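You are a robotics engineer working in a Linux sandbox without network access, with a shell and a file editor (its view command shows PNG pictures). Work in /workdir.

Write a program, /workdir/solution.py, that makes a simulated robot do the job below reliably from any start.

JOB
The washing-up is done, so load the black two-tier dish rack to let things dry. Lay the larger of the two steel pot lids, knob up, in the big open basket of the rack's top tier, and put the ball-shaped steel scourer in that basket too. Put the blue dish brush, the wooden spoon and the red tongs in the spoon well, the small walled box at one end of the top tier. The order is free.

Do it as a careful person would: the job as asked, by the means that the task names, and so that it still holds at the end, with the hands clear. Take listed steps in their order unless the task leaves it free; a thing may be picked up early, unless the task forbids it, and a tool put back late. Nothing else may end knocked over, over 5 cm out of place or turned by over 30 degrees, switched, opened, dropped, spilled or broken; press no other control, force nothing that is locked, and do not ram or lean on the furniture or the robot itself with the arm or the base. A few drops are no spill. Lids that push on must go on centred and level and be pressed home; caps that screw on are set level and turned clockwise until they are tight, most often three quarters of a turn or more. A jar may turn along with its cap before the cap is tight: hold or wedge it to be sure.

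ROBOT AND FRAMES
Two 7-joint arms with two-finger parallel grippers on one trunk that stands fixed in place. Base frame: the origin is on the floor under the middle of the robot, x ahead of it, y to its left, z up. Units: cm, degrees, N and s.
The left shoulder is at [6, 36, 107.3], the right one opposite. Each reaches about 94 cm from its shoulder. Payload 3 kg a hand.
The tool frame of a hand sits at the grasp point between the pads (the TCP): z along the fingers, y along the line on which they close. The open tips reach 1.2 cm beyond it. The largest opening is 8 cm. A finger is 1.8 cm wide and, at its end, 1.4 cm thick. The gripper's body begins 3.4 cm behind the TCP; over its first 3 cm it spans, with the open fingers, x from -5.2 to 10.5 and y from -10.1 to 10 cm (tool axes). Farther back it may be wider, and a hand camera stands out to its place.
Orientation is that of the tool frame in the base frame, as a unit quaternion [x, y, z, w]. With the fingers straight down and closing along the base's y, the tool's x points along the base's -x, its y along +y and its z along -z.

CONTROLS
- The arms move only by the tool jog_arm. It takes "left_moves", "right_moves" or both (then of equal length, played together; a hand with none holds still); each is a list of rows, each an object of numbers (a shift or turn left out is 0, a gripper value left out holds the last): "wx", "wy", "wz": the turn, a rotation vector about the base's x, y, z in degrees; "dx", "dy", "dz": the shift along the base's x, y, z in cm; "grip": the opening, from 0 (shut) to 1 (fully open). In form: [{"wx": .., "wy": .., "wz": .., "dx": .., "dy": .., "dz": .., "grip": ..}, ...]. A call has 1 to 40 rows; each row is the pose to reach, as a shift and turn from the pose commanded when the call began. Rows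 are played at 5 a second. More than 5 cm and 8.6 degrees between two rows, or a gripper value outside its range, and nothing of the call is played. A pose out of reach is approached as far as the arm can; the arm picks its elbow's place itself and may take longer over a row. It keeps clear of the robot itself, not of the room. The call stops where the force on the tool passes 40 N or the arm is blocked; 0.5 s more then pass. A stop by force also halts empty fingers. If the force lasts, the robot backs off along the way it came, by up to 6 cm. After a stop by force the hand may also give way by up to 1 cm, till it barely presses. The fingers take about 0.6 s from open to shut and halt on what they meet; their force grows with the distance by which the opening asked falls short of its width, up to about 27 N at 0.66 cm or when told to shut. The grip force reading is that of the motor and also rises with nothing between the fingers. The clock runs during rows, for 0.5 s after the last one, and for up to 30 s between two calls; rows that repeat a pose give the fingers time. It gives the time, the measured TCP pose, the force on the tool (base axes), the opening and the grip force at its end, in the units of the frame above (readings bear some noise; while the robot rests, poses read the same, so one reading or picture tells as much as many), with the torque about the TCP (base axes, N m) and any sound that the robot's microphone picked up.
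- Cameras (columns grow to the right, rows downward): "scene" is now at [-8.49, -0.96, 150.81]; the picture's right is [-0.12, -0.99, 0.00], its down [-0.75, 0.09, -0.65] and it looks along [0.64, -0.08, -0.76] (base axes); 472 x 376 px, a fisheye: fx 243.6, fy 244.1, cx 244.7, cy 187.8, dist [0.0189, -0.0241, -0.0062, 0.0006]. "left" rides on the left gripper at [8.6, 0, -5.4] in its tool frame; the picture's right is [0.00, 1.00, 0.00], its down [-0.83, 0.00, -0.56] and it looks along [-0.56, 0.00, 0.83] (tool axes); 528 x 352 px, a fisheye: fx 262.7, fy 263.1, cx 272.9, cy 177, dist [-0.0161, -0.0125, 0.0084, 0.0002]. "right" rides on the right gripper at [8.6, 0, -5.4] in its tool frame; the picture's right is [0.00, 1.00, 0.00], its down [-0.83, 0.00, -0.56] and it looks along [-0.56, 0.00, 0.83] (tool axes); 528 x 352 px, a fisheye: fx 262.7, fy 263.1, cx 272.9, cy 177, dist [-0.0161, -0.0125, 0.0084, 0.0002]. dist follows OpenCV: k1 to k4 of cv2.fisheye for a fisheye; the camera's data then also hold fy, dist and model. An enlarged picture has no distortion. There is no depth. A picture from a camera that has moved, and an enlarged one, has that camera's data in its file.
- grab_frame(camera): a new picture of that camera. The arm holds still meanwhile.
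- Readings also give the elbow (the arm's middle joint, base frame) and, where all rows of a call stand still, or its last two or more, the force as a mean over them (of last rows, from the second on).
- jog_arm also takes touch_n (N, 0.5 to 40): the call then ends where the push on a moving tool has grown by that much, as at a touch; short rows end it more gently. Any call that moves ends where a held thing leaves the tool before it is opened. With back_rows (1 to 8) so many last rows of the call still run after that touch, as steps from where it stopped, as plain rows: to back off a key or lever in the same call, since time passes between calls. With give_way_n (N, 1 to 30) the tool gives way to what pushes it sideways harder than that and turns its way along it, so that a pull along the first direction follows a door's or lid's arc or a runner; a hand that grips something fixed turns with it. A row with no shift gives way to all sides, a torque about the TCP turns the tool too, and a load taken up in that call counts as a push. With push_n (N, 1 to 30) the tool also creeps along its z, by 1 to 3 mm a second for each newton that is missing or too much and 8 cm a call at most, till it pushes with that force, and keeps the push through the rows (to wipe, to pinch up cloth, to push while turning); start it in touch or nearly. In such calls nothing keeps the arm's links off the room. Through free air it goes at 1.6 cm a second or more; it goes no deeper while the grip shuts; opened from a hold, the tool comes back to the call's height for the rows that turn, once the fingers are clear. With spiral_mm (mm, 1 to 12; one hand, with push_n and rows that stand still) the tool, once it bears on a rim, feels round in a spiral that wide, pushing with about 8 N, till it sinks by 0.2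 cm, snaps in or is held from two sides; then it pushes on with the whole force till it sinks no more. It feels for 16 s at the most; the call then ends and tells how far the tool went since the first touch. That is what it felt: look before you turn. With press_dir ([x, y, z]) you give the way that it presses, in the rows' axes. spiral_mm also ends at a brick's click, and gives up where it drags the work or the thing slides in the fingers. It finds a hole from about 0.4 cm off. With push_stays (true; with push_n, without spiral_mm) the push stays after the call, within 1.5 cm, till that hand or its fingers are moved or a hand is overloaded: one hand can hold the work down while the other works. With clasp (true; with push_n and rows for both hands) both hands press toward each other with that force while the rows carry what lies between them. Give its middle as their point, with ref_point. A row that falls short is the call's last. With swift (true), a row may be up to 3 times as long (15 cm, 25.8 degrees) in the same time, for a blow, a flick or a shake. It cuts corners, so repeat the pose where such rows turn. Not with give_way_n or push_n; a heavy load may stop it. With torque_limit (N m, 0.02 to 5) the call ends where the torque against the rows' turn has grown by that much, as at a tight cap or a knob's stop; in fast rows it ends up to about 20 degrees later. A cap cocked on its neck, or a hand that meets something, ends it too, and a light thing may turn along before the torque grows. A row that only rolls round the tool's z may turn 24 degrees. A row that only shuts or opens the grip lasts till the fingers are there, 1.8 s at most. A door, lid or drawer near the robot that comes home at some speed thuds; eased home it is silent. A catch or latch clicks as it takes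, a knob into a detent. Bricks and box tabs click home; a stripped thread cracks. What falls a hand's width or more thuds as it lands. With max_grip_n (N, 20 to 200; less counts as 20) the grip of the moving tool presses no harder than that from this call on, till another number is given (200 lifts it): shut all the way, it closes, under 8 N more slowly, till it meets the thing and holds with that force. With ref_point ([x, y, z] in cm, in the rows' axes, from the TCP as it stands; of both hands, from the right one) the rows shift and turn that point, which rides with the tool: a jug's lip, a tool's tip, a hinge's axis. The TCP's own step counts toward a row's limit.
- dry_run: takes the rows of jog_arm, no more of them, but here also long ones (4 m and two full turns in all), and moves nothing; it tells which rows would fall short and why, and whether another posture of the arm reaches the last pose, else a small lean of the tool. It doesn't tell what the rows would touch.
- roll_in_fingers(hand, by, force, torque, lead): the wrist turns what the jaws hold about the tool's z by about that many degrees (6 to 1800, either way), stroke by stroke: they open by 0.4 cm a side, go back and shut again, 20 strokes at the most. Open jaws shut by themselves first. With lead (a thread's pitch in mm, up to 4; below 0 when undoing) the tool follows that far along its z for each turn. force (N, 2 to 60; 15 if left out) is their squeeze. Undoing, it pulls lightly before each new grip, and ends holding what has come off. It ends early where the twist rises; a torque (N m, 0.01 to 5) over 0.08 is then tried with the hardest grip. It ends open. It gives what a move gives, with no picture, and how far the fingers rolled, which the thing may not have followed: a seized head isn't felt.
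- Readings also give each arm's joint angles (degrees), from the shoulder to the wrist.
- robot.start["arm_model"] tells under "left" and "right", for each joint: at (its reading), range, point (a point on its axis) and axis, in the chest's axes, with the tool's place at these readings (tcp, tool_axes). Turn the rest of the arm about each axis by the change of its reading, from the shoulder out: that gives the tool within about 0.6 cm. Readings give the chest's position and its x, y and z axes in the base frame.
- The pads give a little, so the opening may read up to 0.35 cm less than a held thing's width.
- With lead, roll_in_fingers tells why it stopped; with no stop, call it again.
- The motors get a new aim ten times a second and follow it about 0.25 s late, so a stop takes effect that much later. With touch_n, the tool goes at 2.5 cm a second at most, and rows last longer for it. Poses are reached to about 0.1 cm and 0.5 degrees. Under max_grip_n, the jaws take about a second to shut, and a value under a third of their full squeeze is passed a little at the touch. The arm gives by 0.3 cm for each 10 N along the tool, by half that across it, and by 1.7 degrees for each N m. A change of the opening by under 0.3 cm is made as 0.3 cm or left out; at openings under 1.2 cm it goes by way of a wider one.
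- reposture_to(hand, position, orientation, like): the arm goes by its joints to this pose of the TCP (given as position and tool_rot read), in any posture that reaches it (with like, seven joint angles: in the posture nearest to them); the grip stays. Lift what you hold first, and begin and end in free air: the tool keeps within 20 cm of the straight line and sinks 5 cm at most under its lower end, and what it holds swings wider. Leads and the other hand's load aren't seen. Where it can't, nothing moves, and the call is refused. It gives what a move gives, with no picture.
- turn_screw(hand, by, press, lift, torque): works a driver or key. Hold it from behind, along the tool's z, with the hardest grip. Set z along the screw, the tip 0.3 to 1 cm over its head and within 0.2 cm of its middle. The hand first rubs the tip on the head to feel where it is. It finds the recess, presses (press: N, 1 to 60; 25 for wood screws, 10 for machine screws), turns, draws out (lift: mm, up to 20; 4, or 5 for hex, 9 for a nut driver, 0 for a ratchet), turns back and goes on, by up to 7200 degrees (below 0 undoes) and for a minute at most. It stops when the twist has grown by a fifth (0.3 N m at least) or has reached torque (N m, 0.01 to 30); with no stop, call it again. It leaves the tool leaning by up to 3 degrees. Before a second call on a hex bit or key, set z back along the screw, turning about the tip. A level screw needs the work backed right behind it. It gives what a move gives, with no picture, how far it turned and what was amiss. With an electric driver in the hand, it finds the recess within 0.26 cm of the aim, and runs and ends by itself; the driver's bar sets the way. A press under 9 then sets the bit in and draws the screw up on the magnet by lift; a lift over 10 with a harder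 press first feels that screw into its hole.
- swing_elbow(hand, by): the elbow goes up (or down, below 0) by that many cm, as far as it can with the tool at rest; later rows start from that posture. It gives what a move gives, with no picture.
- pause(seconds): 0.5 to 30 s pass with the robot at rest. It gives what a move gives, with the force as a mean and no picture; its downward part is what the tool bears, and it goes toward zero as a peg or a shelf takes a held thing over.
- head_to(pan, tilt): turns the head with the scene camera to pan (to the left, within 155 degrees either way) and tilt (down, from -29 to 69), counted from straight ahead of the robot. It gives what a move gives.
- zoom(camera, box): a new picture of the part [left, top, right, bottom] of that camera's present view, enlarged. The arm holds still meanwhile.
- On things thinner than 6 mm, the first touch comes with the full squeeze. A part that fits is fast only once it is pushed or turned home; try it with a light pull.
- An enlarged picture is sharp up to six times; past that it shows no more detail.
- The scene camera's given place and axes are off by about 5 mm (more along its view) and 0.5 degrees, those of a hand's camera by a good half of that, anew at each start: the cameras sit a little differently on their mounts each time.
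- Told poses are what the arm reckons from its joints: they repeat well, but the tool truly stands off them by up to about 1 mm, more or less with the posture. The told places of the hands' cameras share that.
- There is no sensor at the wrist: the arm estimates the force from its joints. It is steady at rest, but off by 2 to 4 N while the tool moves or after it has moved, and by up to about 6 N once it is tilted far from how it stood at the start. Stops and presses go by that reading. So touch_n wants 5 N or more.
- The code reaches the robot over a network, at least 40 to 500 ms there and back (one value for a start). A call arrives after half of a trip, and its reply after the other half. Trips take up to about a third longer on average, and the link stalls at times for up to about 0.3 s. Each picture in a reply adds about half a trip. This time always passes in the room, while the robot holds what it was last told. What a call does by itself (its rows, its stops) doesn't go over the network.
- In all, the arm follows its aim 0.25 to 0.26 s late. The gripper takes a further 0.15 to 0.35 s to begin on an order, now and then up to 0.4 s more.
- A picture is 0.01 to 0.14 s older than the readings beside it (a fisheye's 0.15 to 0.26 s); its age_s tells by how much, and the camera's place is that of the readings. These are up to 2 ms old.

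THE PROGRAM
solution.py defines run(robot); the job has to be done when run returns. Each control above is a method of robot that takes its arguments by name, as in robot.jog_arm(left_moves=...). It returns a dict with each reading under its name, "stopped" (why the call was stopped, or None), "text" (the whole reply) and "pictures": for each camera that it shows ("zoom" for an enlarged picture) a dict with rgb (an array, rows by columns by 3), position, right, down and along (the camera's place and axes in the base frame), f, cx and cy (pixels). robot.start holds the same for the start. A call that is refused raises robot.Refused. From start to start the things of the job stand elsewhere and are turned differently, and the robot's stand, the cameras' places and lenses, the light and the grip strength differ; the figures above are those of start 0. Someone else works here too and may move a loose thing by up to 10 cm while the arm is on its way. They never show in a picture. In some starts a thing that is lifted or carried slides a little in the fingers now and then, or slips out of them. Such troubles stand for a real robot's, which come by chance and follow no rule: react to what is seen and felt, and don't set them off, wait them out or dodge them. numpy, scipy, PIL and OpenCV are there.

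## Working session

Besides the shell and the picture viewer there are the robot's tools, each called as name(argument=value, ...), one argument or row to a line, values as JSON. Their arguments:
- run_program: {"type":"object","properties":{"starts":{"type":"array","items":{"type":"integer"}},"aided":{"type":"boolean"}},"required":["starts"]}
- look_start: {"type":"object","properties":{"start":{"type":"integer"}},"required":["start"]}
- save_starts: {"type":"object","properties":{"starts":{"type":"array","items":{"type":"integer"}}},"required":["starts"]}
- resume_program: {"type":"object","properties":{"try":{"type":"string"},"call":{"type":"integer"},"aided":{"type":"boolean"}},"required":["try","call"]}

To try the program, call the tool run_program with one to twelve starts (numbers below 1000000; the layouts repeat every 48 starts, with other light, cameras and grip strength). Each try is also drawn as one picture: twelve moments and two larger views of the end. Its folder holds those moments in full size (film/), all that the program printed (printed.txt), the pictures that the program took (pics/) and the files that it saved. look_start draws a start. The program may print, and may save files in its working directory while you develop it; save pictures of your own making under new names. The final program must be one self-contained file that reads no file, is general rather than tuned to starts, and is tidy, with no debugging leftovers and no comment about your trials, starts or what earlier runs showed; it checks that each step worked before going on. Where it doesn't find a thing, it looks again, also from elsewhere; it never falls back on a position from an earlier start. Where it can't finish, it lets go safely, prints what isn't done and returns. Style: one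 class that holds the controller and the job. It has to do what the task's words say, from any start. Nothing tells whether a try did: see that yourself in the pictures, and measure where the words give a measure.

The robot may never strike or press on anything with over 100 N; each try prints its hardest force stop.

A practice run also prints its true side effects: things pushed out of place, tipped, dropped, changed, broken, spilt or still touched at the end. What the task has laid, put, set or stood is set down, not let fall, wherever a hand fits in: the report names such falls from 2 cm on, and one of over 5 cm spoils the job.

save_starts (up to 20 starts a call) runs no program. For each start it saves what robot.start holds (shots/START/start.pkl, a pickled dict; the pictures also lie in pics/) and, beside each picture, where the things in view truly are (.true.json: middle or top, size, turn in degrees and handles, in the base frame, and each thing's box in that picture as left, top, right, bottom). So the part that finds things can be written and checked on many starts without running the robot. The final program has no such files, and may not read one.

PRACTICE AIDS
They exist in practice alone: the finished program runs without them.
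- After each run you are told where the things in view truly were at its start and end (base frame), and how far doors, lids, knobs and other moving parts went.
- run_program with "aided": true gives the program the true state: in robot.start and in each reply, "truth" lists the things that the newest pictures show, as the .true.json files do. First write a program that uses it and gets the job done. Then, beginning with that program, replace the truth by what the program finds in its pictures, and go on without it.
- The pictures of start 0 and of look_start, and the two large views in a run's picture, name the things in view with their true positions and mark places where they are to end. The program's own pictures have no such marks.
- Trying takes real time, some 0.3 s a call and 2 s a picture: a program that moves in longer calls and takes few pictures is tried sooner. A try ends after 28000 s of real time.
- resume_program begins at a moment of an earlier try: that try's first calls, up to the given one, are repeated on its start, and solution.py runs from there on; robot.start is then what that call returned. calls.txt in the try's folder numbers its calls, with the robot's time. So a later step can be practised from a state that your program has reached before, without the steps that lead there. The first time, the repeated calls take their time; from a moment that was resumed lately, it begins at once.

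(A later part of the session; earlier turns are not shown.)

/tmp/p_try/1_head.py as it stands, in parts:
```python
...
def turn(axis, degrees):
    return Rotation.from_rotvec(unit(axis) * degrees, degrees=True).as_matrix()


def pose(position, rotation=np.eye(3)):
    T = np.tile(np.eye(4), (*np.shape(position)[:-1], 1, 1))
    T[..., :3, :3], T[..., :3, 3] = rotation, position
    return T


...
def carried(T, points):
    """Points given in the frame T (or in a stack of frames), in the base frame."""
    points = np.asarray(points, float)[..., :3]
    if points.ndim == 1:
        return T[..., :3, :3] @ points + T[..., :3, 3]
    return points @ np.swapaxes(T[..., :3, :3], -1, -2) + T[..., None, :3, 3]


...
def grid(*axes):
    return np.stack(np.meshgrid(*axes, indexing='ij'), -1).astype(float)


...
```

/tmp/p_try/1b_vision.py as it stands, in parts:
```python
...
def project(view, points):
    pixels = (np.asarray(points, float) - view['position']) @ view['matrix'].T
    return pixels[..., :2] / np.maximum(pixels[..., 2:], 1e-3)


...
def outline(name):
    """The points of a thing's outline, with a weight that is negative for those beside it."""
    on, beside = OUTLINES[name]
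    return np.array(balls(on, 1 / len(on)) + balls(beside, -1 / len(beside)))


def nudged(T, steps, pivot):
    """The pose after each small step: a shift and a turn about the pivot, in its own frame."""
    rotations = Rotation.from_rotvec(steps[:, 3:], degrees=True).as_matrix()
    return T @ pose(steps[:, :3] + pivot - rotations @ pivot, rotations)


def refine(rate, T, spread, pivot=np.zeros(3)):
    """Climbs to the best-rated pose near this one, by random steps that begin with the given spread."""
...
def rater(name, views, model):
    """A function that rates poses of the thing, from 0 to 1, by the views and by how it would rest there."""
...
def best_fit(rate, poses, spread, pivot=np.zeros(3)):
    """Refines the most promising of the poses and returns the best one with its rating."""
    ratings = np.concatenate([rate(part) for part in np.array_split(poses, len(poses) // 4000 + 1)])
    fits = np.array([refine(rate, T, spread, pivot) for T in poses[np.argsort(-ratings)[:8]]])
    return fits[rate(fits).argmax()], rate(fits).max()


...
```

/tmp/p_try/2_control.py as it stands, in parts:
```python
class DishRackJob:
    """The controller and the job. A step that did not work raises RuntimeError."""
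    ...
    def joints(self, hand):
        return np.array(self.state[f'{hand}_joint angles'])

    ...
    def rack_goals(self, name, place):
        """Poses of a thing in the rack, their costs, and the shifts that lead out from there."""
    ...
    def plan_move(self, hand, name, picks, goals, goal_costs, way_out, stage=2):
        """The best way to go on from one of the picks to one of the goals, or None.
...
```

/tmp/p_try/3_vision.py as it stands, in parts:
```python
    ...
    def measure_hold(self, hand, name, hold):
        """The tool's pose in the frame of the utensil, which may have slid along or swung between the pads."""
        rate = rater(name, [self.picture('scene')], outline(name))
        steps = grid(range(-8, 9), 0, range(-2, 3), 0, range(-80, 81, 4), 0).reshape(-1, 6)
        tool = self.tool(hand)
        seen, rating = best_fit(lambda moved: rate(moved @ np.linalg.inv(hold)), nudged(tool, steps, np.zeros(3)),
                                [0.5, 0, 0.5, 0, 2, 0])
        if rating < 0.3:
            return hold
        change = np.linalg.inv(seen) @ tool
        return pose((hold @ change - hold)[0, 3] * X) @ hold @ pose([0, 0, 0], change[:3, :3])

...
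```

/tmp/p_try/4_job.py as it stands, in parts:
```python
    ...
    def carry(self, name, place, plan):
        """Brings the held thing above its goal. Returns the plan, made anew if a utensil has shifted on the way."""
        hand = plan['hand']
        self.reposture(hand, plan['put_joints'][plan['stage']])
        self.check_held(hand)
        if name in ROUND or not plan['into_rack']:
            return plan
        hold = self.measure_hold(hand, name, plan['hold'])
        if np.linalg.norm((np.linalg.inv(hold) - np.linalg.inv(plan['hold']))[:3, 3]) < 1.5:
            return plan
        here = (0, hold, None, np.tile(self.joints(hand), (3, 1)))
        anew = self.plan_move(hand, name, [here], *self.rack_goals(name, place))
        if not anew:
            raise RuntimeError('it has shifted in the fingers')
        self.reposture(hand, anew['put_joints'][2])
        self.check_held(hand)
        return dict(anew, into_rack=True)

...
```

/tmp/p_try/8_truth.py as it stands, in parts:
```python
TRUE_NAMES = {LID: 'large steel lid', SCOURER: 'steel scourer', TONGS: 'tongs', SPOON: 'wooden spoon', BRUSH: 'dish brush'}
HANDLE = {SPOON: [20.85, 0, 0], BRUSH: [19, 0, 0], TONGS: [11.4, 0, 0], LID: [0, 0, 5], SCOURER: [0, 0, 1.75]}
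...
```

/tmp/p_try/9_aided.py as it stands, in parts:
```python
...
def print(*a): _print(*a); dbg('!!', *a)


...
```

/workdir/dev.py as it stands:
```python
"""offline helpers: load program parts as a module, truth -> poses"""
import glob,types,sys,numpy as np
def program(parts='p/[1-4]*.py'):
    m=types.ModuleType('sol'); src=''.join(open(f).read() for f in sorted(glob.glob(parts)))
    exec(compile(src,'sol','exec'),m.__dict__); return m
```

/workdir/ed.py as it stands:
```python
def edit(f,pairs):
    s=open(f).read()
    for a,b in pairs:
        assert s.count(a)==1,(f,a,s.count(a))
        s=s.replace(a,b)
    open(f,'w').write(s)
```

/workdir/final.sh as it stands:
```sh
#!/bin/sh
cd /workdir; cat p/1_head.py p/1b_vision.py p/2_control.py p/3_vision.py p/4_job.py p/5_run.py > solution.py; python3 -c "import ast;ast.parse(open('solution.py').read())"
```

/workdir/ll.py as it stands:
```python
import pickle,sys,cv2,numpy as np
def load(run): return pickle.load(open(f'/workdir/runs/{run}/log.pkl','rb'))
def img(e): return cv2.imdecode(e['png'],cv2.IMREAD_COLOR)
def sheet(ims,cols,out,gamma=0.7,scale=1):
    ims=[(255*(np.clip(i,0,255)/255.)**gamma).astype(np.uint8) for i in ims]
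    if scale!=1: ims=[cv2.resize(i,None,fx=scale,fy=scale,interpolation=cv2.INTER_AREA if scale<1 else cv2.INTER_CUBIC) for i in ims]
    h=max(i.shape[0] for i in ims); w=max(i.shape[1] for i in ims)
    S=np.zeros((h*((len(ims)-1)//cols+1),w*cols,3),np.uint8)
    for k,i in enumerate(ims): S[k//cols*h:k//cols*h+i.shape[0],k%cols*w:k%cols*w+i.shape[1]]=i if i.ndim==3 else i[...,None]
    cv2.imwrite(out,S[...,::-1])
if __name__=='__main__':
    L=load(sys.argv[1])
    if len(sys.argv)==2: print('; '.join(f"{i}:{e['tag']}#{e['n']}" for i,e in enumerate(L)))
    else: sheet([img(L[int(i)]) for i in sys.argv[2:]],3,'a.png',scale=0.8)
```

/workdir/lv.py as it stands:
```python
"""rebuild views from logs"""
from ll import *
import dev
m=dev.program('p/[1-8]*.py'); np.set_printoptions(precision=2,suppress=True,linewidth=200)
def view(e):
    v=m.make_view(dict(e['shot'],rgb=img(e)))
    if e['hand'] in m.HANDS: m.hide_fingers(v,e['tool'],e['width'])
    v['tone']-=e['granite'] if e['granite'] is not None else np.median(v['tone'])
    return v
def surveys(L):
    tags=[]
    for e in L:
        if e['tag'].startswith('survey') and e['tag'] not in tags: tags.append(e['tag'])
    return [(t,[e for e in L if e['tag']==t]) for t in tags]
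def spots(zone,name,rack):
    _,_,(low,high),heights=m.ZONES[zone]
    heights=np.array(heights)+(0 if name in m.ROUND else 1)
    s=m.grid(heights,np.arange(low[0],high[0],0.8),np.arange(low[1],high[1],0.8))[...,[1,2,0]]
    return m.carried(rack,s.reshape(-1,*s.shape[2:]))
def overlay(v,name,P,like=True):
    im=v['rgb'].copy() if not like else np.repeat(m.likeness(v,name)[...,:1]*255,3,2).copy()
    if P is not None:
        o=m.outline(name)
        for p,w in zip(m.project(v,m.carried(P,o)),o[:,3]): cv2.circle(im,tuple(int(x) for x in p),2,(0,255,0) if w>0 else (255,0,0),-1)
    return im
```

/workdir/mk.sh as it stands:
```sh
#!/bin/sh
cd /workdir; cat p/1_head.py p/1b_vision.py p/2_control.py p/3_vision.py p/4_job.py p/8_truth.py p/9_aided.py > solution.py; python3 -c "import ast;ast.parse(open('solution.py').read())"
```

```bash
cd /workdir; cat > v32.py <<'E'
from lv import *
import glob,os
rows=[]
for f in sorted(glob.glob('runs/0[12-4]*/log.pkl')):
    run=f.split('/')[1]
    if int(run[:3])<18: continue
    try: L=load(run)
    except Exception as e: continue
    for i,e in enumerate(L):
        if e['tag'].startswith('held') and e['hand']=='scene':
            name=e['tag'][5:]
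            rows.append(dict(e,run=run,name=name,t=e['truth'].get(m.TRUE_NAMES[name]),isfresh=m.TRUE_NAMES[name] in e['fresh'],truth=None))
pickle.dump(rows,open('/tmp/held.pkl','wb')); print(len(rows),sum(r['isfresh'] for r in rows))
E
python3 v32.py; cat > v33.py <<'E'
from lv import *
from multiprocessing import Pool
rows=pickle.load(open('/tmp/held.pkl','rb'))
def one(e):
    name,hold,tool=e['name'],e['extra'],e['tool']
    rate=m.rater(name,[view(e)],m.outline(name)); inv=np.linalg.inv(hold)
    steps=m.grid(range(-8,9),0,range(-2,3),0,range(-80,81,4),0).reshape(-1,6)
    f=lambda moved: rate(moved@inv)
    seen,r=m.best_fit(f,m.nudged(tool,steps,np.zeros(3)),[0.5,0,0.5,0,2,0])
    near=m.refine(f,tool,[0.4,0.3,0.4,0,1,1]); rn=f(near[None])[0]
    change=np.linalg.inv(seen)@tool
    new=m.pose((hold@change-hold)[0,3]*m.X)@hold@m.pose([0,0,0],change[:3,:3])
    moved=np.linalg.norm((np.linalg.inv(new)-inv)[:3,3])
    t=e['t']; err=lambda h: np.linalg.norm(m.carried(tool@np.linalg.inv(h),m.HANDLE[name])-t['handles'][0]) if t and e['isfresh'] else np.nan
    tilt=lambda h: np.degrees(np.arcsin((tool@np.linalg.inv(h))[2,0]))
    return '%s %-6s r %.2f near %.2f moved %4.1f | err nominal %.1f new %.1f | tilt nom %.0f new %.0f true %s'%(e['run'],name[-6:],r,rn,moved,err(hold),err(new),tilt(hold),tilt(new),t and t['tilt']),r,moved
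if __name__=='__main__':
    out=Pool(4).map(one,rows)
    print(np.percentile([o[1] for o in out],[0,2,5,10,25,50,75]))
    for s,r,moved in out:
        if r<0.45 or moved>2.5: print(s)
E
python3 v33.py
```

```text
111 111
[0.1  0.12 0.18 0.21 0.29 0.37 0.74]
020_start52  spoon r 0.39 near 0.39 moved  1.8 | err nominal 0.5 new 0.8 | tilt nom 42 new 39 true 43
020_start52  brush r 0.24 near 0.24 moved  0.6 | err nominal 0.1 new 0.3 | tilt nom 46 new 47 true 52
020_start53  spoon r 0.36 near 0.36 moved  0.6 | err nominal 0.5 new 0.7 | tilt nom 42 new 41 true 44
020_start53  brush r 0.25 near 0.25 moved  1.0 | err nominal 0.5 new 0.2 | tilt nom 46 new 48 true 54
020_start54  spoon r 0.36 near 0.36 moved  1.7 | err nominal 0.6 new 0.3 | tilt nom 42 new 37 true 43
020_start54  brush r 0.15 near 0.15 moved  2.9 | err nominal 0.4 new 0.3 | tilt nom 46 new 53 true 52
020_start56  spoon r 0.36 near 0.36 moved  0.6 | err nominal 0.3 new 0.3 | tilt nom 42 new 40 true 43
020_start56  brush r 0.20 near 0.21 moved  1.1 | err nominal 0.2 new 0.5 | tilt nom 46 new 48 true 52
020_start57  spoon r 0.36 near 0.36 moved  1.7 | err nominal 0.5 new 0.6 | tilt nom 42 new 39 true 42
020_start57  brush r 0.17 near 0.19 moved  1.4 | err nominal 0.2 new 0.3 | tilt nom 46 new 50 true 55
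020_start58  spoon r 0.36 near 0.37 moved  1.0 | err nominal 0.2 new 0.1 | tilt nom 42 new 45 true 42
020_start58  brush r 0.21 near 0.21 moved  1.5 | err nominal 0.4 new 0.4 | tilt nom 46 new 50 true 53
020_start61  spoon r 0.38 near 0.38 moved  1.2 | err nominal 0.3 new 0.6 | tilt nom 42 new 44 true 46
020_start61  brush r 0.20 near 0.21 moved  0.8 | err nominal 0.6 new 0.1 | tilt nom 46 new 47 true 53
020_start63  spoon r 0.35 near 0.35 moved  1.8 | err nominal 0.4 new 0.2 | tilt nom 42 new 37 true 42
020_start63  brush r 0.38 near 0.39 moved  0.8 | err nominal 0.3 new 1.1 | tilt nom 46 new 45 true 53
020_start64  spoon r 0.37 near 0.37 moved  1.2 | err nominal 0.3 new 0.9 | tilt nom 42 new 39 true 45
020_start64  brush r 0.37 near 0.37 moved  0.1 | err nominal 0.8 new 0.7 | tilt nom 46 new 45 true 54
020_start66  spoon r 0.39 near 0.39 moved  2.9 | err nominal 0.3 new 0.2 | tilt nom 42 new 50 true 51
020_start66  brush r 0.32 near 0.33 moved  0.6 | err nominal 0.4 new 0.2 | tilt nom 46 new 46 true 54
020_start68  brush r 0.30 near 0.29 moved  6.8 | err nominal 0.3 new 6.5 | tilt nom 47 new 45 true 58
020_start69  spoon r 0.38 near 0.39 moved  0.5 | err nominal 0.2 new 0.4 | tilt nom 42 new 43 true 43
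020_start69  brush r 0.31 near 0.32 moved  0.5 | err nominal 0.6 new 1.1 | tilt nom 45 new 46 true 52
021_start61  spoon r 0.39 near 0.38 moved  1.6 | err nominal 0.2 new 0.5 | tilt nom 42 new 46 true 47
021_start61  brush r 0.16 near 0.16 moved  0.7 | err nominal 0.8 new 1.3 | tilt nom 60 new 61 true 122
021_start63  spoon r 0.36 near 0.37 moved  1.4 | err nominal 0.4 new 0.1 | tilt nom 42 new 38 true 42
021_start63  brush r 0.11 near 0.12 moved  1.0 | err nominal 0.4 new 0.2 | tilt nom 46 new 48 true 52
021_start68  spoon r 0.36 near 0.37 moved  1.3 | err nominal 0.2 new 0.5 | tilt nom 42 new 39 true 42
021_start68 tongs  r 0.77 near 0.72 moved  3.1 | err nominal 1.9 new 0.9 | tilt nom 44 new 53 true 52
021_start68  brush r 0.21 near 0.20 moved  1.6 | err nominal 0.3 new 0.2 | tilt nom 46 new 50 true 52
021_start70  spoon r 0.35 near 0.36 moved  1.7 | err nominal 0.7 new 0.2 | tilt nom 42 new 38 true 42
021_start70  brush r 0.21 near 0.21 moved  1.3 | err nominal 0.5 new 0.8 | tilt nom 46 new 46 true 52
021_start73  spoon r 0.37 near 0.37 moved  0.8 | err nominal 0.3 new 0.4 | tilt nom 42 new 44 true 46
021_start73  brush r 0.21 near 0.21 moved  1.0 | err nominal 0.1 new 0.4 | tilt nom 46 new 48 true 52
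021_start74  spoon r 0.37 near 0.37 moved  1.7 | err nominal 0.6 new 2.0 | tilt nom 42 new 44 true 44
021_start74  brush r 0.24 near 0.25 moved  1.3 | err nominal 0.5 new 0.3 | tilt nom 46 new 49 true 55
021_start75  spoon r 0.37 near 0.37 moved  1.6 | err nominal 0.2 new 1.5 | tilt nom 42 new 44 true 42
021_start75  brush r 0.11 near 0.10 moved  3.2 | err nominal 0.7 new 1.1 | tilt nom 46 new 37 true 52
021_start76  spoon r 0.28 near 0.26 moved  3.4 | err nominal 0.2 new 2.2 | tilt nom 42 new 49 true 42
021_start76  brush r 0.32 near 0.33 moved  0.6 | err nominal 0.4 new 0.6 | tilt nom 46 new 47 true 56
021_start77  spoon r 0.36 near 0.37 moved  1.4 | err nominal 0.2 new 1.4 | tilt nom 42 new 44 true 42
021_start77  brush r 0.43 near 0.43 moved  1.2 | err nominal 0.3 new 0.9 | tilt nom 46 new 46 true 52
021_start78  spoon r 0.37 near 0.37 moved  1.3 | err nominal 0.2 new 1.4 | tilt nom 42 new 42 true 42
021_start78  brush r 0.21 near 0.20 moved  2.1 | err nominal 0.2 new 0.2 | tilt nom 46 new 52 true 52
021_start79  spoon r 0.37 near 0.38 moved  1.0 | err nominal 0.4 new 0.7 | tilt nom 41 new 39 true 42
021_start79  brush r 0.21 near 0.21 moved  0.5 | err nominal 0.3 new 0.1 | tilt nom 46 new 47 true 52
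021_start80  spoon r 0.35 near 0.34 moved  1.9 | err nominal 0.7 new 0.3 | tilt nom 42 new 37 true 43
021_start80  brush r 0.30 near 0.31 moved  1.0 | err nominal 0.6 new 0.4 | tilt nom 46 new 46 true 53
025_start70  spoon r 0.34 near 0.36 moved  0.7 | err nominal 0.4 new 0.8 | tilt nom 42 new 44 true 42
025_start70  brush r 0.21 near 0.21 moved  1.3 | err nominal 0.6 new 0.6 | tilt nom 46 new 46 true 52
025_start74  spoon r 0.37 near 0.37 moved  2.4 | err nominal 0.5 new 1.6 | tilt nom 42 new 48 true 47
025_start74  brush r 0.24 near 0.25 moved  1.7 | err nominal 0.6 new 0.1 | tilt nom 46 new 50 true 56
025_start81  spoon r 0.37 near 0.37 moved  1.6 | err nominal 0.5 new 1.7 | tilt nom 42 new 45 true 42
025_start81  brush r 0.20 near 0.20 moved  0.5 | err nominal 0.4 new 0.1 | tilt nom 46 new 45 true 52
025_start82  spoon r 0.39 near 0.40 moved  0.8 | err nominal 0.4 new 0.5 | tilt nom 42 new 44 true 45
025_start82  brush r 0.28 near 0.29 moved  0.5 | err nominal 1.4 new 1.8 | tilt nom 46 new 46 true 52
025_start83  spoon r 0.36 near 0.36 moved  0.8 | err nominal 0.5 new 0.6 | tilt nom 42 new 44 true 42
025_start83 tongs  r 0.81 near 0.78 moved  2.9 | err nominal 1.8 new 0.8 | tilt nom 44 new 53 true 53
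025_start83  brush r 0.20 near 0.18 moved  2.6 | err nominal 0.6 new 1.0 | tilt nom 46 new 52 true 57
025_start84  spoon r 0.36 near 0.36 moved  1.1 | err nominal 0.2 new 0.2 | tilt nom 42 new 39 true 42
025_start84  brush r 0.10 near 0.12 moved  4.3 | err nominal 0.1 new 0.8 | tilt nom 46 new 33 true 52
025_start85  spoon r 0.34 near 0.35 moved  1.4 | err nominal 0.1 new 0.8 | tilt nom 42 new 39 true 43
025_start85  brush r 0.35 near 0.35 moved  0.2 | err nominal 0.3 new 0.1 | tilt nom 46 new 46 true 54
025_start86  spoon r 0.36 near 0.37 moved  0.5 | err nominal 0.5 new 0.2 | tilt nom 42 new 42 true 47
025_start86  brush r 0.20 near 0.20 moved  1.2 | err nominal 0.5 new 0.5 | tilt nom 46 new 48 true 53
025_start87  spoon r 0.36 near 0.36 moved  0.8 | err nominal 0.1 new 0.4 | tilt nom 42 new 44 true 42
025_start87  brush r 0.21 near 0.21 moved  0.9 | err nominal 0.4 new 0.3 | tilt nom 46 new 48 true 52
025_start88  spoon r 0.38 near 0.38 moved  0.9 | err nominal 0.2 new 0.6 | tilt nom 42 new 40 true 44
025_start88  brush r 0.28 near 0.26 moved  7.4 | err nominal 0.2 new 7.5 | tilt nom 46 new 43 true 57
025_start89  spoon r 0.37 near 0.37 moved  0.8 | err nominal 0.2 new 0.6 | tilt nom 42 new 41 true 42
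025_start89  brush r 0.21 near 0.21 moved  1.4 | err nominal 0.9 new 0.4 | tilt nom 46 new 49 true 52
025_start90  spoon r 0.37 near 0.37 moved  2.1 | err nominal 0.1 new 1.4 | tilt nom 42 new 46 true 45
025_start90  brush r 0.33 near 0.34 moved  0.4 | err nominal 0.1 new 0.5 | tilt nom 46 new 46 true 56
037_start1012 tongs  r 0.69 near 0.61 moved  3.1 | err nominal 1.7 new 1.1 | tilt nom 46 new 56 true 60
037_start1012  brush r 0.32 near 0.32 moved  2.2 | err nominal 0.3 new 0.3 | tilt nom 46 new 52 true 58
040_start1032  brush r 0.28 near 0.28 moved  1.9 | err nominal 0.9 new 1.0 | tilt nom 46 new 46 true 54
```

```bash
cd /workdir; python3 - <<'E'
from ed import edit
edit('p/3_vision.py',[
("""        \"\"\"The tool's pose in the frame of the utensil, which may have slid along or swung between the pads.\"\"\"
""","""        \"\"\"The tool's pose in the frame of the utensil, which may have slid along or swung between the pads.

        The arm may hide much of it, so a change has to fit clearly better than the hold as it was taken.
        \"\"\"
"""),
("""        tool = self.tool(hand)
        seen, rating = best_fit(lambda moved: rate(moved @ np.linalg.inv(hold)), nudged(tool, steps, np.zeros(3)),
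                                [0.5, 0, 0.5, 0, 2, 0])
        if rating < 0.3:
""","""        tool, in_tool = self.tool(hand), np.linalg.inv(hold)

        def rate_move(moved):
            foot_shift = np.linalg.norm(((moved - tool) @ in_tool)[:, :3, 3], axis=1)
            return rate(moved @ in_tool) - 0.015 * np.minimum(foot_shift, 6)

        seen, rating = best_fit(rate_move, nudged(tool, steps, np.zeros(3)), [0.5, 0, 0.5, 0, 2, 0])
        if rating < 0.26:
""")])
E
cat > v34.py <<'E'
from lv import *
from multiprocessing import Pool
rows=pickle.load(open('/tmp/held.pkl','rb'))
class R: start={}
def one(a):
    e,slide,swing=a
    name,hold,tool=e['name'],e['extra'],e['tool']
    j=m.DishRackJob(R); v=view(e); j.picture=lambda c:v; j.tool=lambda h:tool
    told=hold@m.pose([slide,0,0],m.turn(m.Y,swing))
    new=j.measure_hold('left',name,told)
    foot=lambda h: np.linalg.inv(h)[:3,3]
    return np.linalg.norm(foot(new)-foot(hold)),np.linalg.norm(foot(told)-foot(hold))
if __name__=='__main__':
    P=Pool(4)
    for slide,swing in ((0,0),(4,0),(-4,0),(0,30),(0,-30)):
        out=np.array(P.map(one,[(e,slide,swing) for e in rows]))
        for name in (m.SPOON,m.TONGS,m.BRUSH):
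            o=out[[e['name']==name for e in rows]]
            print(slide,swing,name,'told %.1f'%o[:,1].mean(),'left',np.percentile(o[:,0],[25,50,75,90,100]))
E
python3 v34.py
```

```text
0 0 wooden spoon told 0.0 left [0.61 0.96 1.25 1.61 2.74]
0 0 tongs told 0.0 left [0.3  0.55 0.98 2.21 3.1 ]
0 0 dish brush told 0.0 left [0.   0.   0.26 0.6  1.99]
4 0 wooden spoon told 4.0 left [0.83 1.15 1.77 3.09 4.  ]
4 0 tongs told 4.0 left [0.82 1.22 1.96 2.51 3.87]
4 0 dish brush told 4.0 left [4. 4. 4. 4. 4.]
-4 0 wooden spoon told 4.0 left [0.93 1.46 2.14 3.05 4.  ]
-4 0 tongs told 4.0 left [0.8  1.14 1.46 2.27 3.6 ]
-4 0 dish brush told 4.0 left [4. 4. 4. 4. 4.]
0 30 wooden spoon told 10.7 left [ 0.94  1.42  1.91 10.28 10.88]
0 30 tongs told 9.5 left [0.33 0.59 1.04 2.28 3.16]
0 30 dish brush told 9.9 left [ 9.77  9.84 10.2  10.62 10.62]
0 -30 wooden spoon told 10.7 left [ 0.86  1.43  1.88 10.28 10.88]
0 -30 tongs told 9.5 left [0.33 0.59 1.04 2.27 3.23]
0 -30 dish brush told 9.9 left [ 9.77  9.84 10.2  10.62 10.62]
```

```bash
cd /workdir; sed -i 's/if rating < 0.26:/if rating < 0.1:/' p/3_vision.py; python3 v34.py; python3 - <<'E'
from lv import *
rows=pickle.load(open('/tmp/held.pkl','rb'))
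ims=[]
for e in [r for r in rows if r['name']==m.BRUSH][::5][:6]:
    v=view(e); P=e['tool']@np.linalg.inv(e['extra']); c=m.project(v,m.carried(P,[12,0,0])).astype(int)
    for like in (False,True):
        im=overlay(v,m.BRUSH,P if like else None,like); ims.append(im[max(c[1]-90,0):c[1]+90,c[0]-90:c[0]+90])
sheet(ims,6,'a.png',1,1.4)
E
```

```text
0 0 wooden spoon told 0.0 left [0.62 0.98 1.41 1.7  3.77]
0 0 tongs told 0.0 left [0.3  0.55 0.98 2.21 3.1 ]
0 0 dish brush told 0.0 left [0.48 0.68 1.4  1.87 2.7 ]
4 0 wooden spoon told 4.0 left [0.83 1.15 1.77 3.09 4.67]
4 0 tongs told 4.0 left [0.82 1.22 1.96 2.51 3.87]
4 0 dish brush told 4.0 left [0.82 1.3  1.67 4.   4.  ]
-4 0 wooden spoon told 4.0 left [0.93 1.46 2.14 3.05 3.48]
-4 0 tongs told 4.0 left [0.8  1.14 1.46 2.27 3.6 ]
-4 0 dish brush told 4.0 left [0.78 1.35 2.57 4.   7.48]
0 30 wooden spoon told 10.7 left [0.88 1.36 1.68 1.98 3.62]
0 30 tongs told 9.5 left [0.33 0.59 1.04 2.28 3.16]
0 30 dish brush told 9.9 left [ 0.61  1.2   2.17  9.77 10.54]
0 -30 wooden spoon told 10.7 left [0.82 1.34 1.69 2.   3.63]
0 -30 tongs told 9.5 left [0.33 0.59 1.04 2.27 3.23]
0 -30 dish brush told 9.9 left [ 0.61  1.19  2.13  9.77 10.54]
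```

View /workdir/a.png

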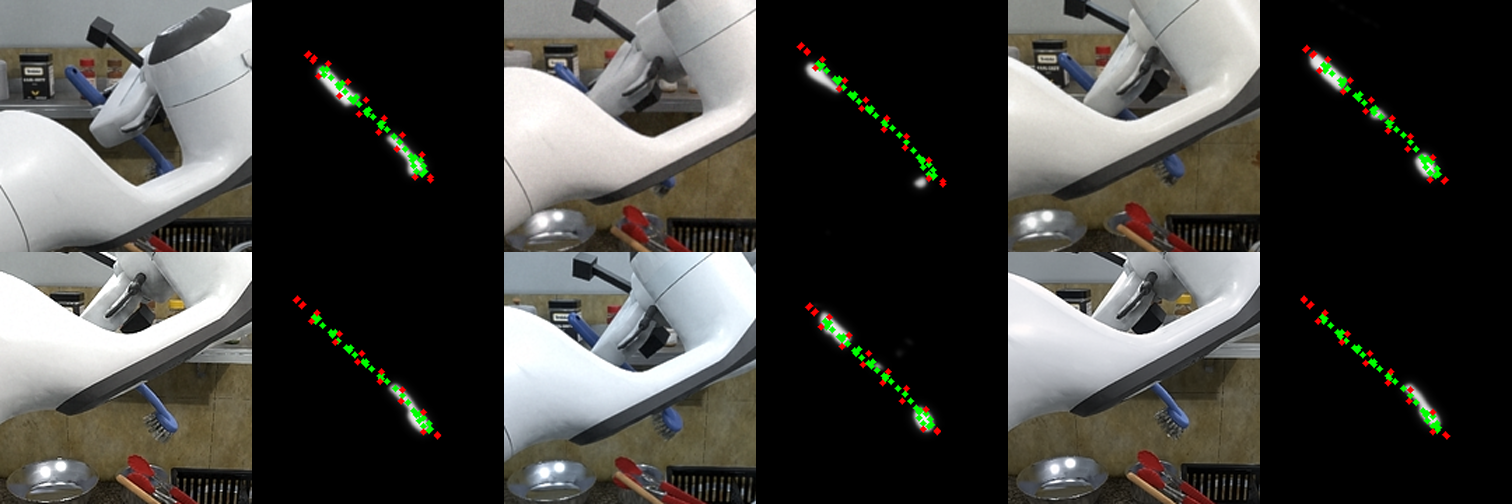

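```bash
cd /workdir; python3 - <<'E'
from ed import edit
edit('p/4_job.py',[
("""        if np.linalg.norm((np.linalg.inv(hold) - np.linalg.inv(plan['hold']))[:3, 3]) < 1.5:
            return plan
        here = (0, hold, None, np.tile(self.joints(hand), (3, 1)))
        anew = self.plan_move(hand, name, [here], *self.rack_goals(name, place))
        if not anew:
            raise RuntimeError('it has shifted in the fingers')
""","""        foot_shift = np.linalg.norm((np.linalg.inv(hold) - np.linalg.inv(plan['hold']))[:3, 3])
        here = (0, hold, None, np.tile(self.joints(hand), (3, 1)))
        anew = foot_shift > 1.8 and self.plan_move(hand, name, [here], *self.rack_goals(name, place))
        if not anew and foot_shift > 3:
            raise RuntimeError('it has shifted in the fingers')
        if not anew:
            return plan
""")])
E
./mk.sh; cp -r p old/p_041
```

```text
(no output)
```

run_program(
  starts=[1036,1037,1038,1039,1040,1041,1042,1043,1044,1045,1046,1047],
  aided=true,
)

```text
start 1036: the program ran to its end; ended at 655 s after 344 calls; force stops 0; side effects: none; picture: runs/041_start1036/film.png
truly, at the start (base frame, cm): large steel lid middle [69.0, 17.0, 88.9], turned 180.0 degrees; dish rack top basket top [69.4, -31.5, 103.6], turned -180.0 degrees; steel scourer middle [66.3, 34.2, 87.7], turned -165.0 degrees; dish brush middle [86.0, 31.0, 88.0], turned -88.0 degrees; dish rack spoon well top [64.0, -9.8, 103.6], turned -180.0 degrees; wooden spoon middle [70.0, 45.0, 86.8], turned 180.0 degrees; tongs middle [66.4, -60.3, 87.5], turned -179.0 degrees; dish rack middle [67.5, -24.4, 99.7], turned -180.0 degrees
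truly, at the end (base frame, cm): large steel lid middle [69.5, -27.8, 111.1], turned 153.0 degrees; dish rack top basket top [69.3, -31.5, 103.6], turned -180.0 degrees; steel scourer middle [69.4, -41.7, 105.3], turned 124.0 degrees; dish brush middle [61.9, -6.6, 111.9], turned -78.0 degrees; dish rack spoon well top [63.9, -9.8, 103.6], turned -180.0 degrees; wooden spoon middle [59.6, -4.5, 113.0], turned -91.0 degrees; tongs middle [65.1, -5.1, 112.8], turned 95.0 degrees
truly, parts that move: kitchen scale tare button slides from 0 (shut) to 2 (open) mm: -0 at the start, -0 to -0 on the way, -0 at the end; kettle lid turns from 0 (shut) to 82 (open) degrees: -0 at the start, -0 to -0 on the way, -0 at the end; kettle switch turns from 0 (shut) to 14 (open) degrees: 0 at the start, 0 to 0 on the way, 0 at the end; top drawer slides from 0 (shut) to 515 (open) mm: -0 at the start, -0 to -0 on the way, -0 at the end; right low cupboard door turns from 0 (shut) to 108 (open) degrees: 0 at the start, 0 to 0 on the way, 0 at the end
large lid: the right hand met something on its way
large lid: it has left the fingers
large lid: it has left the fingers
The rack is loaded.

start 1037: the program ran to its end; ended at 465 s after 237 calls; force stops 0; side effects: none; picture: runs/041_start1037/film.png
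truly, at the start (base frame, cm): large steel lid middle [64.0, 17.0, 88.9], turned 180.0 degrees; dish rack top basket top [64.4, -31.5, 103.6], turned -180.0 degrees; steel scourer middle [68.4, 36.3, 87.7], turned -82.0 degrees; dish brush middle [82.3, 33.7, 88.0], turned 89.0 degrees; dish rack spoon well top [59.0, -9.8, 103.6], turned -180.0 degrees; wooden spoon middle [61.1, 47.3, 86.8], turned -168.0 degrees; tongs middle [65.5, -58.5, 87.5], turned 180.0 degrees; dish rack middle [62.5, -24.4, 99.7], turned -180.0 degrees
truly, at the end (base frame, cm): large steel lid middle [63.7, -27.8, 111.2], turned 150.0 degrees; dish rack top basket top [64.3, -31.5, 103.6], turned -180.0 degrees; steel scourer middle [64.5, -41.7, 105.3], turned -157.0 degrees; dish brush middle [57.7, -7.0, 112.9], turned -83.0 degrees; dish rack spoon well top [58.9, -9.8, 103.6], turned -180.0 degrees; wooden spoon middle [55.9, -4.3, 113.1], turned -95.0 degrees; tongs middle [60.3, -5.1, 112.8], turned 94.0 degrees
truly, parts that move: kettle lid turns from 0 (shut) to 82 (open) degrees: -0 at the start, -0 to -0 on the way, -0 at the end; kitchen scale tare button slides from 0 (shut) to 2 (open) mm: -0 at the start, -0 to -0 on the way, -0 at the end; kettle switch turns from 0 (shut) to 14 (open) degrees: 0 at the start, 0 to 0 on the way, 0 at the end; top drawer slides from 0 (shut) to 515 (open) mm: -0 at the start, -0 to -0 on the way, -0 at the end; right low cupboard door turns from 0 (shut) to 108 (open) degrees: 0 at the start, 0 to 0 on the way, 0 at the end; induction plate heat dial turns from 210 (shut) to 0 (open) degrees: 210 at the start, 210 to 210 on the way, 210 at the end
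The rack is loaded.

start 1038: the program ran to its end; ended at 650 s after 305 calls; force stops 0; side effects: none; picture: runs/041_start1038/film.png
truly, at the start (base frame, cm): large steel lid middle [65.3, 20.7, 88.9], turned -95.0 degrees; dish rack top basket top [69.4, -26.5, 103.6], turned -180.0 degrees; steel scourer middle [74.1, 40.0, 87.7], turned -178.0 degrees; dish brush middle [86.0, 36.0, 88.0], turned -88.0 degrees; dish rack spoon well top [64.0, -4.8, 103.6], turned -180.0 degrees; wooden spoon middle [70.0, 50.0, 86.8], turned 180.0 degrees; tongs middle [80.3, -49.9, 87.5], turned 10.0 degrees
truly, at the end (base frame, cm): large steel lid middle [69.6, -23.1, 111.1], turned -124.0 degrees; dish rack top basket top [69.3, -26.5, 103.6], turned -180.0 degrees; steel scourer middle [69.3, -37.1, 105.7], turned 105.0 degrees; dish brush middle [64.2, -2.5, 113.5], turned -86.0 degrees; dish rack spoon well top [63.9, -4.8, 103.6], turned -180.0 degrees; wooden spoon middle [60.9, 0.4, 112.9], turned -92.0 degrees; tongs middle [65.8, 0.0, 112.9], turned 95.0 degrees
truly, parts that move: kettle switch turns from 0 (shut) to 14 (open) degrees: 0 at the start, 0 to 0 on the way, 0 at the end; kettle lid turns from 0 (shut) to 82 (open) degrees: -0 at the start, -0 to -0 on the way, -0 at the end; kitchen scale tare button slides from 0 (shut) to 2 (open) mm: -0 at the start, -0 to -0 on the way, -0 at the end; top drawer slides from 0 (shut) to 515 (open) mm: -0 at the start, -0 to -0 on the way, -0 at the end; right low cupboard door turns from 0 (shut) to 108 (open) degrees: 0 at the start, 0 to 0 on the way, 0 at the end; second drawer slides from 0 (shut) to 515 (open) mm: 0 at the start, 0 to 0 on the way, 0 at the end
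scourer: it is no longer where it was seen
The rack is loaded.

start 1039: the program ran to its end; ended at 400 s after 221 calls; force stops 0; side effects: none; picture: runs/041_start1039/film.png
truly, at the start (base frame, cm): large steel lid middle [62.9, 14.1, 88.9], turned -86.0 degrees; dish rack top basket top [64.4, -31.5, 103.6], turned -180.0 degrees; steel scourer middle [56.9, 34.4, 87.7], turned 47.0 degrees; dish brush middle [81.0, 31.0, 88.0], turned -88.0 degrees; dish rack spoon well top [59.0, -9.8, 103.6], turned -180.0 degrees; wooden spoon middle [65.0, 45.0, 86.8], turned 180.0 degrees; tongs middle [65.5, -58.5, 87.5], turned 180.0 degrees; dish rack middle [62.5, -24.4, 99.7], turned -180.0 degrees
truly, at the end (base frame, cm): large steel lid middle [64.0, -27.9, 111.2], turned -115.0 degrees; dish rack top basket top [64.3, -31.5, 103.6], turned -180.0 degrees; steel scourer middle [64.5, -41.8, 105.4], turned -26.0 degrees; dish brush middle [57.0, -6.6, 112.2], turned -82.0 degrees; dish rack spoon well top [58.9, -9.8, 103.6], turned -180.0 degrees; wooden spoon middle [55.3, -4.5, 113.0], turned -92.0 degrees; tongs middle [60.7, -5.0, 112.8], turned 94.0 degrees
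truly, parts that move: kettle lid turns from 0 (shut) to 82 (open) degrees: -0 at the start, -0 to -0 on the way, -0 at the end; kitchen scale tare button slides from 0 (shut) to 2 (open) mm: -0 at the start, -0 to -0 on the way, -0 at the end; kettle switch turns from 0 (shut) to 14 (open) degrees: 0 at the start, 0 to 0 on the way, 0 at the end; top drawer slides from 0 (shut) to 515 (open) mm: -0 at the start, -0 to -0 on the way, -0 at the end; right low cupboard door turns from 0 (shut) to 108 (open) degrees: 0 at the start, 0 to 0 on the way, 0 at the end
The rack is loaded.

start 1040: the program ran to its end; ended at 425 s after 223 calls; force stops 0; side effects: none; picture: runs/041_start1040/film.png
truly, at the start (base frame, cm): large steel lid middle [61.7, 15.2, 88.9], turned 102.0 degrees; dish rack top basket top [64.4, -31.5, 103.6], turned -180.0 degrees; steel scourer middle [60.0, 54.1, 87.7], turned 84.0 degrees; dish brush middle [63.1, 33.4, 88.0], turned 6.0 degrees; dish rack spoon well top [59.0, -9.8, 103.6], turned -180.0 degrees; wooden spoon middle [65.0, 45.0, 86.8], turned 180.0 degrees; tongs middle [65.5, -58.5, 87.5], turned 180.0 degrees
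truly, at the end (base frame, cm): large steel lid middle [64.1, -27.8, 111.2], turned 71.0 degrees; dish rack top basket top [64.3, -31.5, 103.6], turned -180.0 degrees; steel scourer middle [64.4, -41.6, 105.3], turned 15.0 degrees; dish brush middle [57.0, -7.1, 113.1], turned -80.0 degrees; dish rack spoon well top [58.9, -9.8, 103.6], turned -180.0 degrees; wooden spoon middle [55.7, -4.3, 113.1], turned -93.0 degrees; tongs middle [60.4, -5.0, 112.8], turned 94.0 degrees
truly, parts that move: kettle lid turns from 0 (shut) to 82 (open) degrees: -0 at the start, -0 to -0 on the way, -0 at the end; kitchen scale tare button slides from 0 (shut) to 2 (open) mm: -0 at the start, -0 to -0 on the way, -0 at the end; kettle switch turns from 0 (shut) to 14 (open) degrees: 0 at the start, 0 to 0 on the way, 0 at the end; top drawer slides from 0 (shut) to 515 (open) mm: -0 at the start, -0 to -0 on the way, -0 at the end; induction plate heat dial turns from 210 (shut) to 0 (open) degrees: 210 at the start, 210 to 210 on the way, 210 at the end; right low cupboard door turns from 0 (shut) to 108 (open) degrees: 0 at the start, 0 to 0 on the way, 0 at the end
The rack is loaded.

start 1041: the program ran to its end; ended at 429 s after 225 calls; force stops 0; side effects: none; picture: runs/041_start1041/film.png
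truly, at the start (base frame, cm): large steel lid middle [58.2, 12.2, 88.9], turned -92.0 degrees; dish rack top basket top [64.3, -31.5, 103.6], turned 180.0 degrees; steel scourer middle [56.7, 33.4, 87.7], turned 78.0 degrees; dish brush middle [81.0, 31.0, 88.0], turned -88.0 degrees; dish rack spoon well top [58.9, -9.8, 103.6], turned 180.0 degrees; wooden spoon middle [65.0, 45.0, 86.8], turned 180.0 degrees; tongs middle [68.6, -56.1, 87.5], turned 175.0 degrees; dish rack middle [62.5, -24.5, 99.7], turned 180.0 degrees
truly, at the end (base frame, cm): large steel lid middle [64.2, -28.5, 111.1], turned -122.0 degrees; dish rack top basket top [64.3, -31.5, 103.6], turned 180.0 degrees; steel scourer middle [64.4, -41.9, 105.4], turned -6.0 degrees; dish brush middle [57.9, -7.0, 112.9], turned -84.0 degrees; dish rack spoon well top [58.9, -9.8, 103.6], turned 180.0 degrees; wooden spoon middle [55.8, -4.3, 113.2], turned -94.0 degrees; tongs middle [60.4, -5.0, 112.9], turned 93.0 degrees
truly, parts that move: kettle lid turns from 0 (shut) to 82 (open) degrees: -0 at the start, -0 to -0 on the way, -0 at the end; kitchen scale tare button slides from 0 (shut) to 2 (open) mm: -0 at the start, -0 to -0 on the way, -0 at the end; kettle switch turns from 0 (shut) to 14 (open) degrees: 0 at the start, 0 to 0 on the way, 0 at the end; top drawer slides from 0 (shut) to 515 (open) mm: -0 at the start, -0 to -0 on the way, -0 at the end; right low cupboard door turns from 0 (shut) to 108 (open) degrees: 0 at the start, 0 to 0 on the way, 0 at the end
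The rack is loaded.

start 1042: the program ran to its end; ended at 538 s after 289 calls; force stops 0; side effects: none; picture: runs/041_start1042/film.png
truly, at the start (base frame, cm): large steel lid middle [64.0, 12.0, 88.9], turned 180.0 degrees; dish rack top basket top [64.3, -36.5, 103.6], turned 180.0 degrees; steel scourer middle [55.7, 28.9, 87.7], turned -22.0 degrees; dish brush middle [81.0, 26.0, 88.0], turned -88.0 degrees; dish rack spoon well top [58.9, -14.8, 103.6], turned 180.0 degrees; wooden spoon middle [65.0, 40.0, 86.8], turned 180.0 degrees; tongs middle [62.8, -67.1, 87.5], turned -126.0 degrees; dish rack middle [62.5, -29.5, 99.7], turned 180.0 degrees
truly, at the end (base frame, cm): large steel lid middle [63.9, -33.1, 111.2], turned 151.0 degrees; dish rack top basket top [64.3, -36.5, 103.6], turned 180.0 degrees; steel scourer middle [64.5, -47.1, 105.6], turned -103.0 degrees; dish brush middle [57.0, -11.6, 111.9], turned -78.0 degrees; dish rack spoon well top [58.9, -14.8, 103.6], turned 180.0 degrees; wooden spoon middle [54.8, -9.5, 113.0], turned -92.0 degrees; tongs middle [60.2, -10.0, 112.9], turned 94.0 degrees; dish rack middle [62.5, -29.5, 99.7], turned 180.0 degrees
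truly, parts that move: kettle lid turns from 0 (shut) to 82 (open) degrees: -0 at the start, -0 to -0 on the way, -0 at the end; kitchen scale tare button slides from 0 (shut) to 2 (open) mm: -0 at the start, -0 to -0 on the way, -0 at the end; kettle switch turns from 0 (shut) to 14 (open) degrees: 0 at the start, 0 to 0 on the way, 0 at the end; top drawer slides from 0 (shut) to 515 (open) mm: -0 at the start, -0 to -0 on the way, -0 at the end; right low cupboard door turns from 0 (shut) to 108 (open) degrees: 0 at the start, 0 to 0 on the way, 0 at the end
wooden spoon: it has left the fingers
wooden spoon: it has left the fingers
The rack is loaded.

start 1043: the program ran to its end; ended at 447 s after 220 calls; force stops 0; side effects: none; picture: runs/041_start1043/film.png
truly, at the start (base frame, cm): large steel lid middle [62.2, 16.0, 88.9], turned -20.0 degrees; dish rack top basket top [64.3, -31.5, 103.6], turned 180.0 degrees; steel scourer middle [60.6, 35.9, 87.7], turned -26.0 degrees; dish brush middle [81.0, 31.0, 88.0], turned -88.0 degrees; dish rack spoon well top [58.9, -9.8, 103.6], turned 180.0 degrees; wooden spoon middle [65.0, 45.0, 86.8], turned 180.0 degrees; tongs middle [66.3, -62.7, 87.5], turned -65.0 degrees; dish rack middle [62.5, -24.5, 99.7], turned 180.0 degrees
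truly, at the end (base frame, cm): large steel lid middle [64.1, -28.1, 111.2], turned -50.0 degrees; dish rack top basket top [64.3, -31.5, 103.6], turned 180.0 degrees; steel scourer middle [64.5, -41.7, 105.3], turned -97.0 degrees; dish brush middle [56.7, -7.1, 113.1], turned -80.0 degrees; dish rack spoon well top [58.9, -9.8, 103.6], turned 180.0 degrees; wooden spoon middle [55.6, -4.4, 113.1], turned -94.0 degrees; tongs middle [60.3, -4.8, 113.0], turned 93.0 degrees
truly, parts that move: kettle lid turns from 0 (shut) to 82 (open) degrees: -0 at the start, -0 to -0 on the way, -0 at the end; kitchen scale tare button slides from 0 (shut) to 2 (open) mm: -0 at the start, -0 to -0 on the way, -0 at the end; kettle switch turns from 0 (shut) to 14 (open) degrees: 0 at the start, 0 to 0 on the way, 0 at the end; top drawer slides from 0 (shut) to 515 (open) mm: -0 at the start, -0 to -0 on the way, -0 at the end; right low cupboard door turns from 0 (shut) to 108 (open) degrees: 0 at the start, 0 to 0 on the way, 0 at the end
The rack is loaded.

start 1044: the program ran to its end; ended at 387 s after 220 calls; force stops 0; side effects: none; picture: runs/041_start1044/film.png
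truly, at the start (base frame, cm): large steel lid middle [62.9, 14.3, 88.9], turned 93.0 degrees; dish rack top basket top [64.4, -31.5, 103.6], turned -180.0 degrees; steel scourer middle [65.0, 33.9, 87.7], turned 26.0 degrees; dish brush middle [81.0, 31.0, 88.0], turned -88.0 degrees; dish rack spoon well top [59.0, -9.8, 103.6], turned -180.0 degrees; wooden spoon middle [65.0, 45.0, 86.8], turned 180.0 degrees; tongs middle [65.1, -53.8, 87.5], turned 8.0 degrees; dish rack middle [62.5, -24.4, 99.7], turned -180.0 degrees
truly, at the end (base frame, cm): large steel lid middle [64.7, -28.7, 111.1], turned 62.0 degrees; dish rack top basket top [64.4, -31.6, 103.6], turned -180.0 degrees; steel scourer middle [64.4, -42.8, 105.7], turned -46.0 degrees; dish brush middle [58.0, -7.5, 113.3], turned -86.0 degrees; dish rack spoon well top [59.0, -9.9, 103.6], turned -180.0 degrees; wooden spoon middle [55.9, -4.5, 113.1], turned -96.0 degrees; tongs middle [60.4, -5.1, 112.9], turned 92.0 degrees
truly, parts that move: kettle lid turns from 0 (shut) to 82 (open) degrees: -0 at the start, -0 to -0 on the way, -0 at the end; kitchen scale tare button slides from 0 (shut) to 2 (open) mm: -0 at the start, -0 to -0 on the way, -0 at the end; kettle switch turns from 0 (shut) to 14 (open) degrees: 0 at the start, 0 to 0 on the way, 0 at the end; top drawer slides from 0 (shut) to 515 (open) mm: -0 at the start, -0 to -0 on the way, -0 at the end; right low cupboard door turns from 0 (shut) to 108 (open) degrees: 0 at the start, 0 to 0 on the way, 0 at the end
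The rack is loaded.

start 1045: the program ran to its end; ended at 476 s after 250 calls; force stops 0; side effects: none; picture: runs/041_start1045/film.png
truly, at the start (base frame, cm): large steel lid middle [66.8, 13.9, 88.9], turned 71.0 degrees; dish rack top basket top [69.3, -31.5, 103.6], turned 180.0 degrees; steel scourer middle [61.5, 35.9, 87.7], turned -167.0 degrees; dish brush middle [86.0, 31.0, 88.0], turned -88.0 degrees; dish rack spoon well top [63.9, -9.8, 103.6], turned 180.0 degrees; wooden spoon middle [68.2, 49.0, 86.8], turned -176.0 degrees; tongs middle [66.5, -61.7, 87.5], turned 39.0 degrees; dish rack middle [67.5, -24.5, 99.7], turned 180.0 degrees
truly, at the end (base frame, cm): large steel lid middle [67.8, -28.3, 110.9], turned 42.0 degrees; dish rack top basket top [69.3, -31.5, 103.6], turned 180.0 degrees; steel scourer middle [69.4, -42.2, 105.5], turned 134.0 degrees; dish brush middle [61.8, -6.7, 112.2], turned -79.0 degrees; dish rack spoon well top [63.9, -9.8, 103.6], turned 180.0 degrees; wooden spoon middle [58.8, -4.6, 112.9], turned -83.0 degrees; tongs middle [65.3, -4.9, 112.9], turned 94.0 degrees
truly, parts that move: kitchen scale tare button slides from 0 (shut) to 2 (open) mm: -0 at the start, -0 to -0 on the way, -0 at the end; kettle lid turns from 0 (shut) to 82 (open) degrees: -0 at the start, -0 to -0 on the way, -0 at the end; kettle switch turns from 0 (shut) to 14 (open) degrees: 0 at the start, 0 to 0 on the way, 0 at the end; top drawer slides from 0 (shut) to 515 (open) mm: -0 at the start, -0 to -0 on the way, -0 at the end; right low cupboard door turns from 0 (shut) to 108 (open) degrees: 0 at the start, 0 to 0 on the way, 0 at the end; induction plate heat dial turns from 210 (shut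) to 0 (open) degrees: 210 at the start, 210 to 210 on the way, 210 at the end
The rack is loaded.

start 1046: the program ran to its end; ended at 456 s after 221 calls; force stops 0; side effects: none; picture: runs/041_start1046/film.png
truly, at the start (base frame, cm): large steel lid middle [64.8, 14.4, 88.9], turned 97.0 degrees; dish rack top basket top [69.4, -31.5, 103.6], turned -180.0 degrees; steel scourer middle [70.0, 35.0, 87.7], turned -30.0 degrees; dish brush middle [86.0, 31.0, 88.0], turned -88.0 degrees; dish rack spoon well top [64.0, -9.8, 103.6], turned -180.0 degrees; wooden spoon middle [70.0, 45.0, 86.8], turned 180.0 degrees; tongs middle [67.8, -57.3, 87.5], turned 6.0 degrees
truly, at the end (base frame, cm): large steel lid middle [68.6, -27.7, 111.2], turned 67.0 degrees; dish rack top basket top [69.3, -31.5, 103.6], turned -180.0 degrees; steel scourer middle [69.4, -41.5, 105.3], turned -112.0 degrees; dish brush middle [61.9, -6.6, 112.3], turned -82.0 degrees; dish rack spoon well top [63.9, -9.8, 103.6], turned -180.0 degrees; wooden spoon middle [60.1, -4.5, 113.0], turned -90.0 degrees; tongs middle [65.7, -4.8, 113.0], turned 95.0 degrees
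truly, parts that move: kitchen scale tare button slides from 0 (shut) to 2 (open) mm: -0 at the start, -0 to -0 on the way, -0 at the end; kettle lid turns from 0 (shut) to 82 (open) degrees: -0 at the start, -0 to -0 on the way, -0 at the end; kettle switch turns from 0 (shut) to 14 (open) degrees: 0 at the start, 0 to 0 on the way, 0 at the end; top drawer slides from 0 (shut) to 515 (open) mm: -0 at the start, -0 to -0 on the way, -0 at the end; right low cupboard door turns from 0 (shut) to 108 (open) degrees: 0 at the start, 0 to 0 on the way, 0 at the end
The rack is loaded.

start 1047: the program ran to its end; ended at 700 s after 399 calls; force stops 0; side effects: none; picture: runs/041_start1047/film.png
truly, at the start (base frame, cm): large steel lid middle [64.0, 17.0, 88.9], turned 180.0 degrees; dish rack top basket top [64.4, -31.5, 103.6], turned -180.0 degrees; steel scourer middle [64.3, 34.3, 87.7], turned -168.0 degrees; dish brush middle [81.0, 31.0, 88.0], turned -88.0 degrees; dish rack spoon well top [59.0, -9.8, 103.6], turned -180.0 degrees; wooden spoon middle [65.0, 45.0, 86.8], turned 180.0 degrees; tongs middle [64.4, -61.6, 87.5], turned -52.0 degrees
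truly, at the end (base frame, cm): large steel lid middle [63.9, -27.9, 111.2], turned 145.0 degrees; dish rack top basket top [64.3, -31.5, 103.6], turned -180.0 degrees; steel scourer middle [64.4, -41.7, 105.3], turned 122.0 degrees; dish brush middle [56.6, -7.1, 113.1], turned -80.0 degrees; dish rack spoon well top [58.9, -9.8, 103.6], turned -180.0 degrees; wooden spoon middle [55.8, -4.2, 113.2], turned -93.0 degrees; tongs middle [60.2, -5.0, 112.9], turned 94.0 degrees
truly, parts that move: kettle lid turns from 0 (shut) to 82 (open) degrees: -0 at the start, -0 to -0 on the way, -0 at the end; kitchen scale tare button slides from 0 (shut) to 2 (open) mm: -0 at the start, -0 to -0 on the way, -0 at the end; kettle switch turns from 0 (shut) to 14 (open) degrees: 0 at the start, 0 to 0 on the way, 0 at the end; top drawer slides from 0 (shut) to 515 (open) mm: -0 at the start, -0 to -0 on the way, -0 at the end; right low cupboard door turns from 0 (shut) to 108 (open) degrees: 0 at the start, 0 to 0 on the way, 0 at the end
large lid: it has left the fingers
large lid: the fingers did not take it (opening 0.0 cm)
large lid: it has left the fingers
large lid: it has left the fingers
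tongs: it has left the fingers
The rack is loaded.
```

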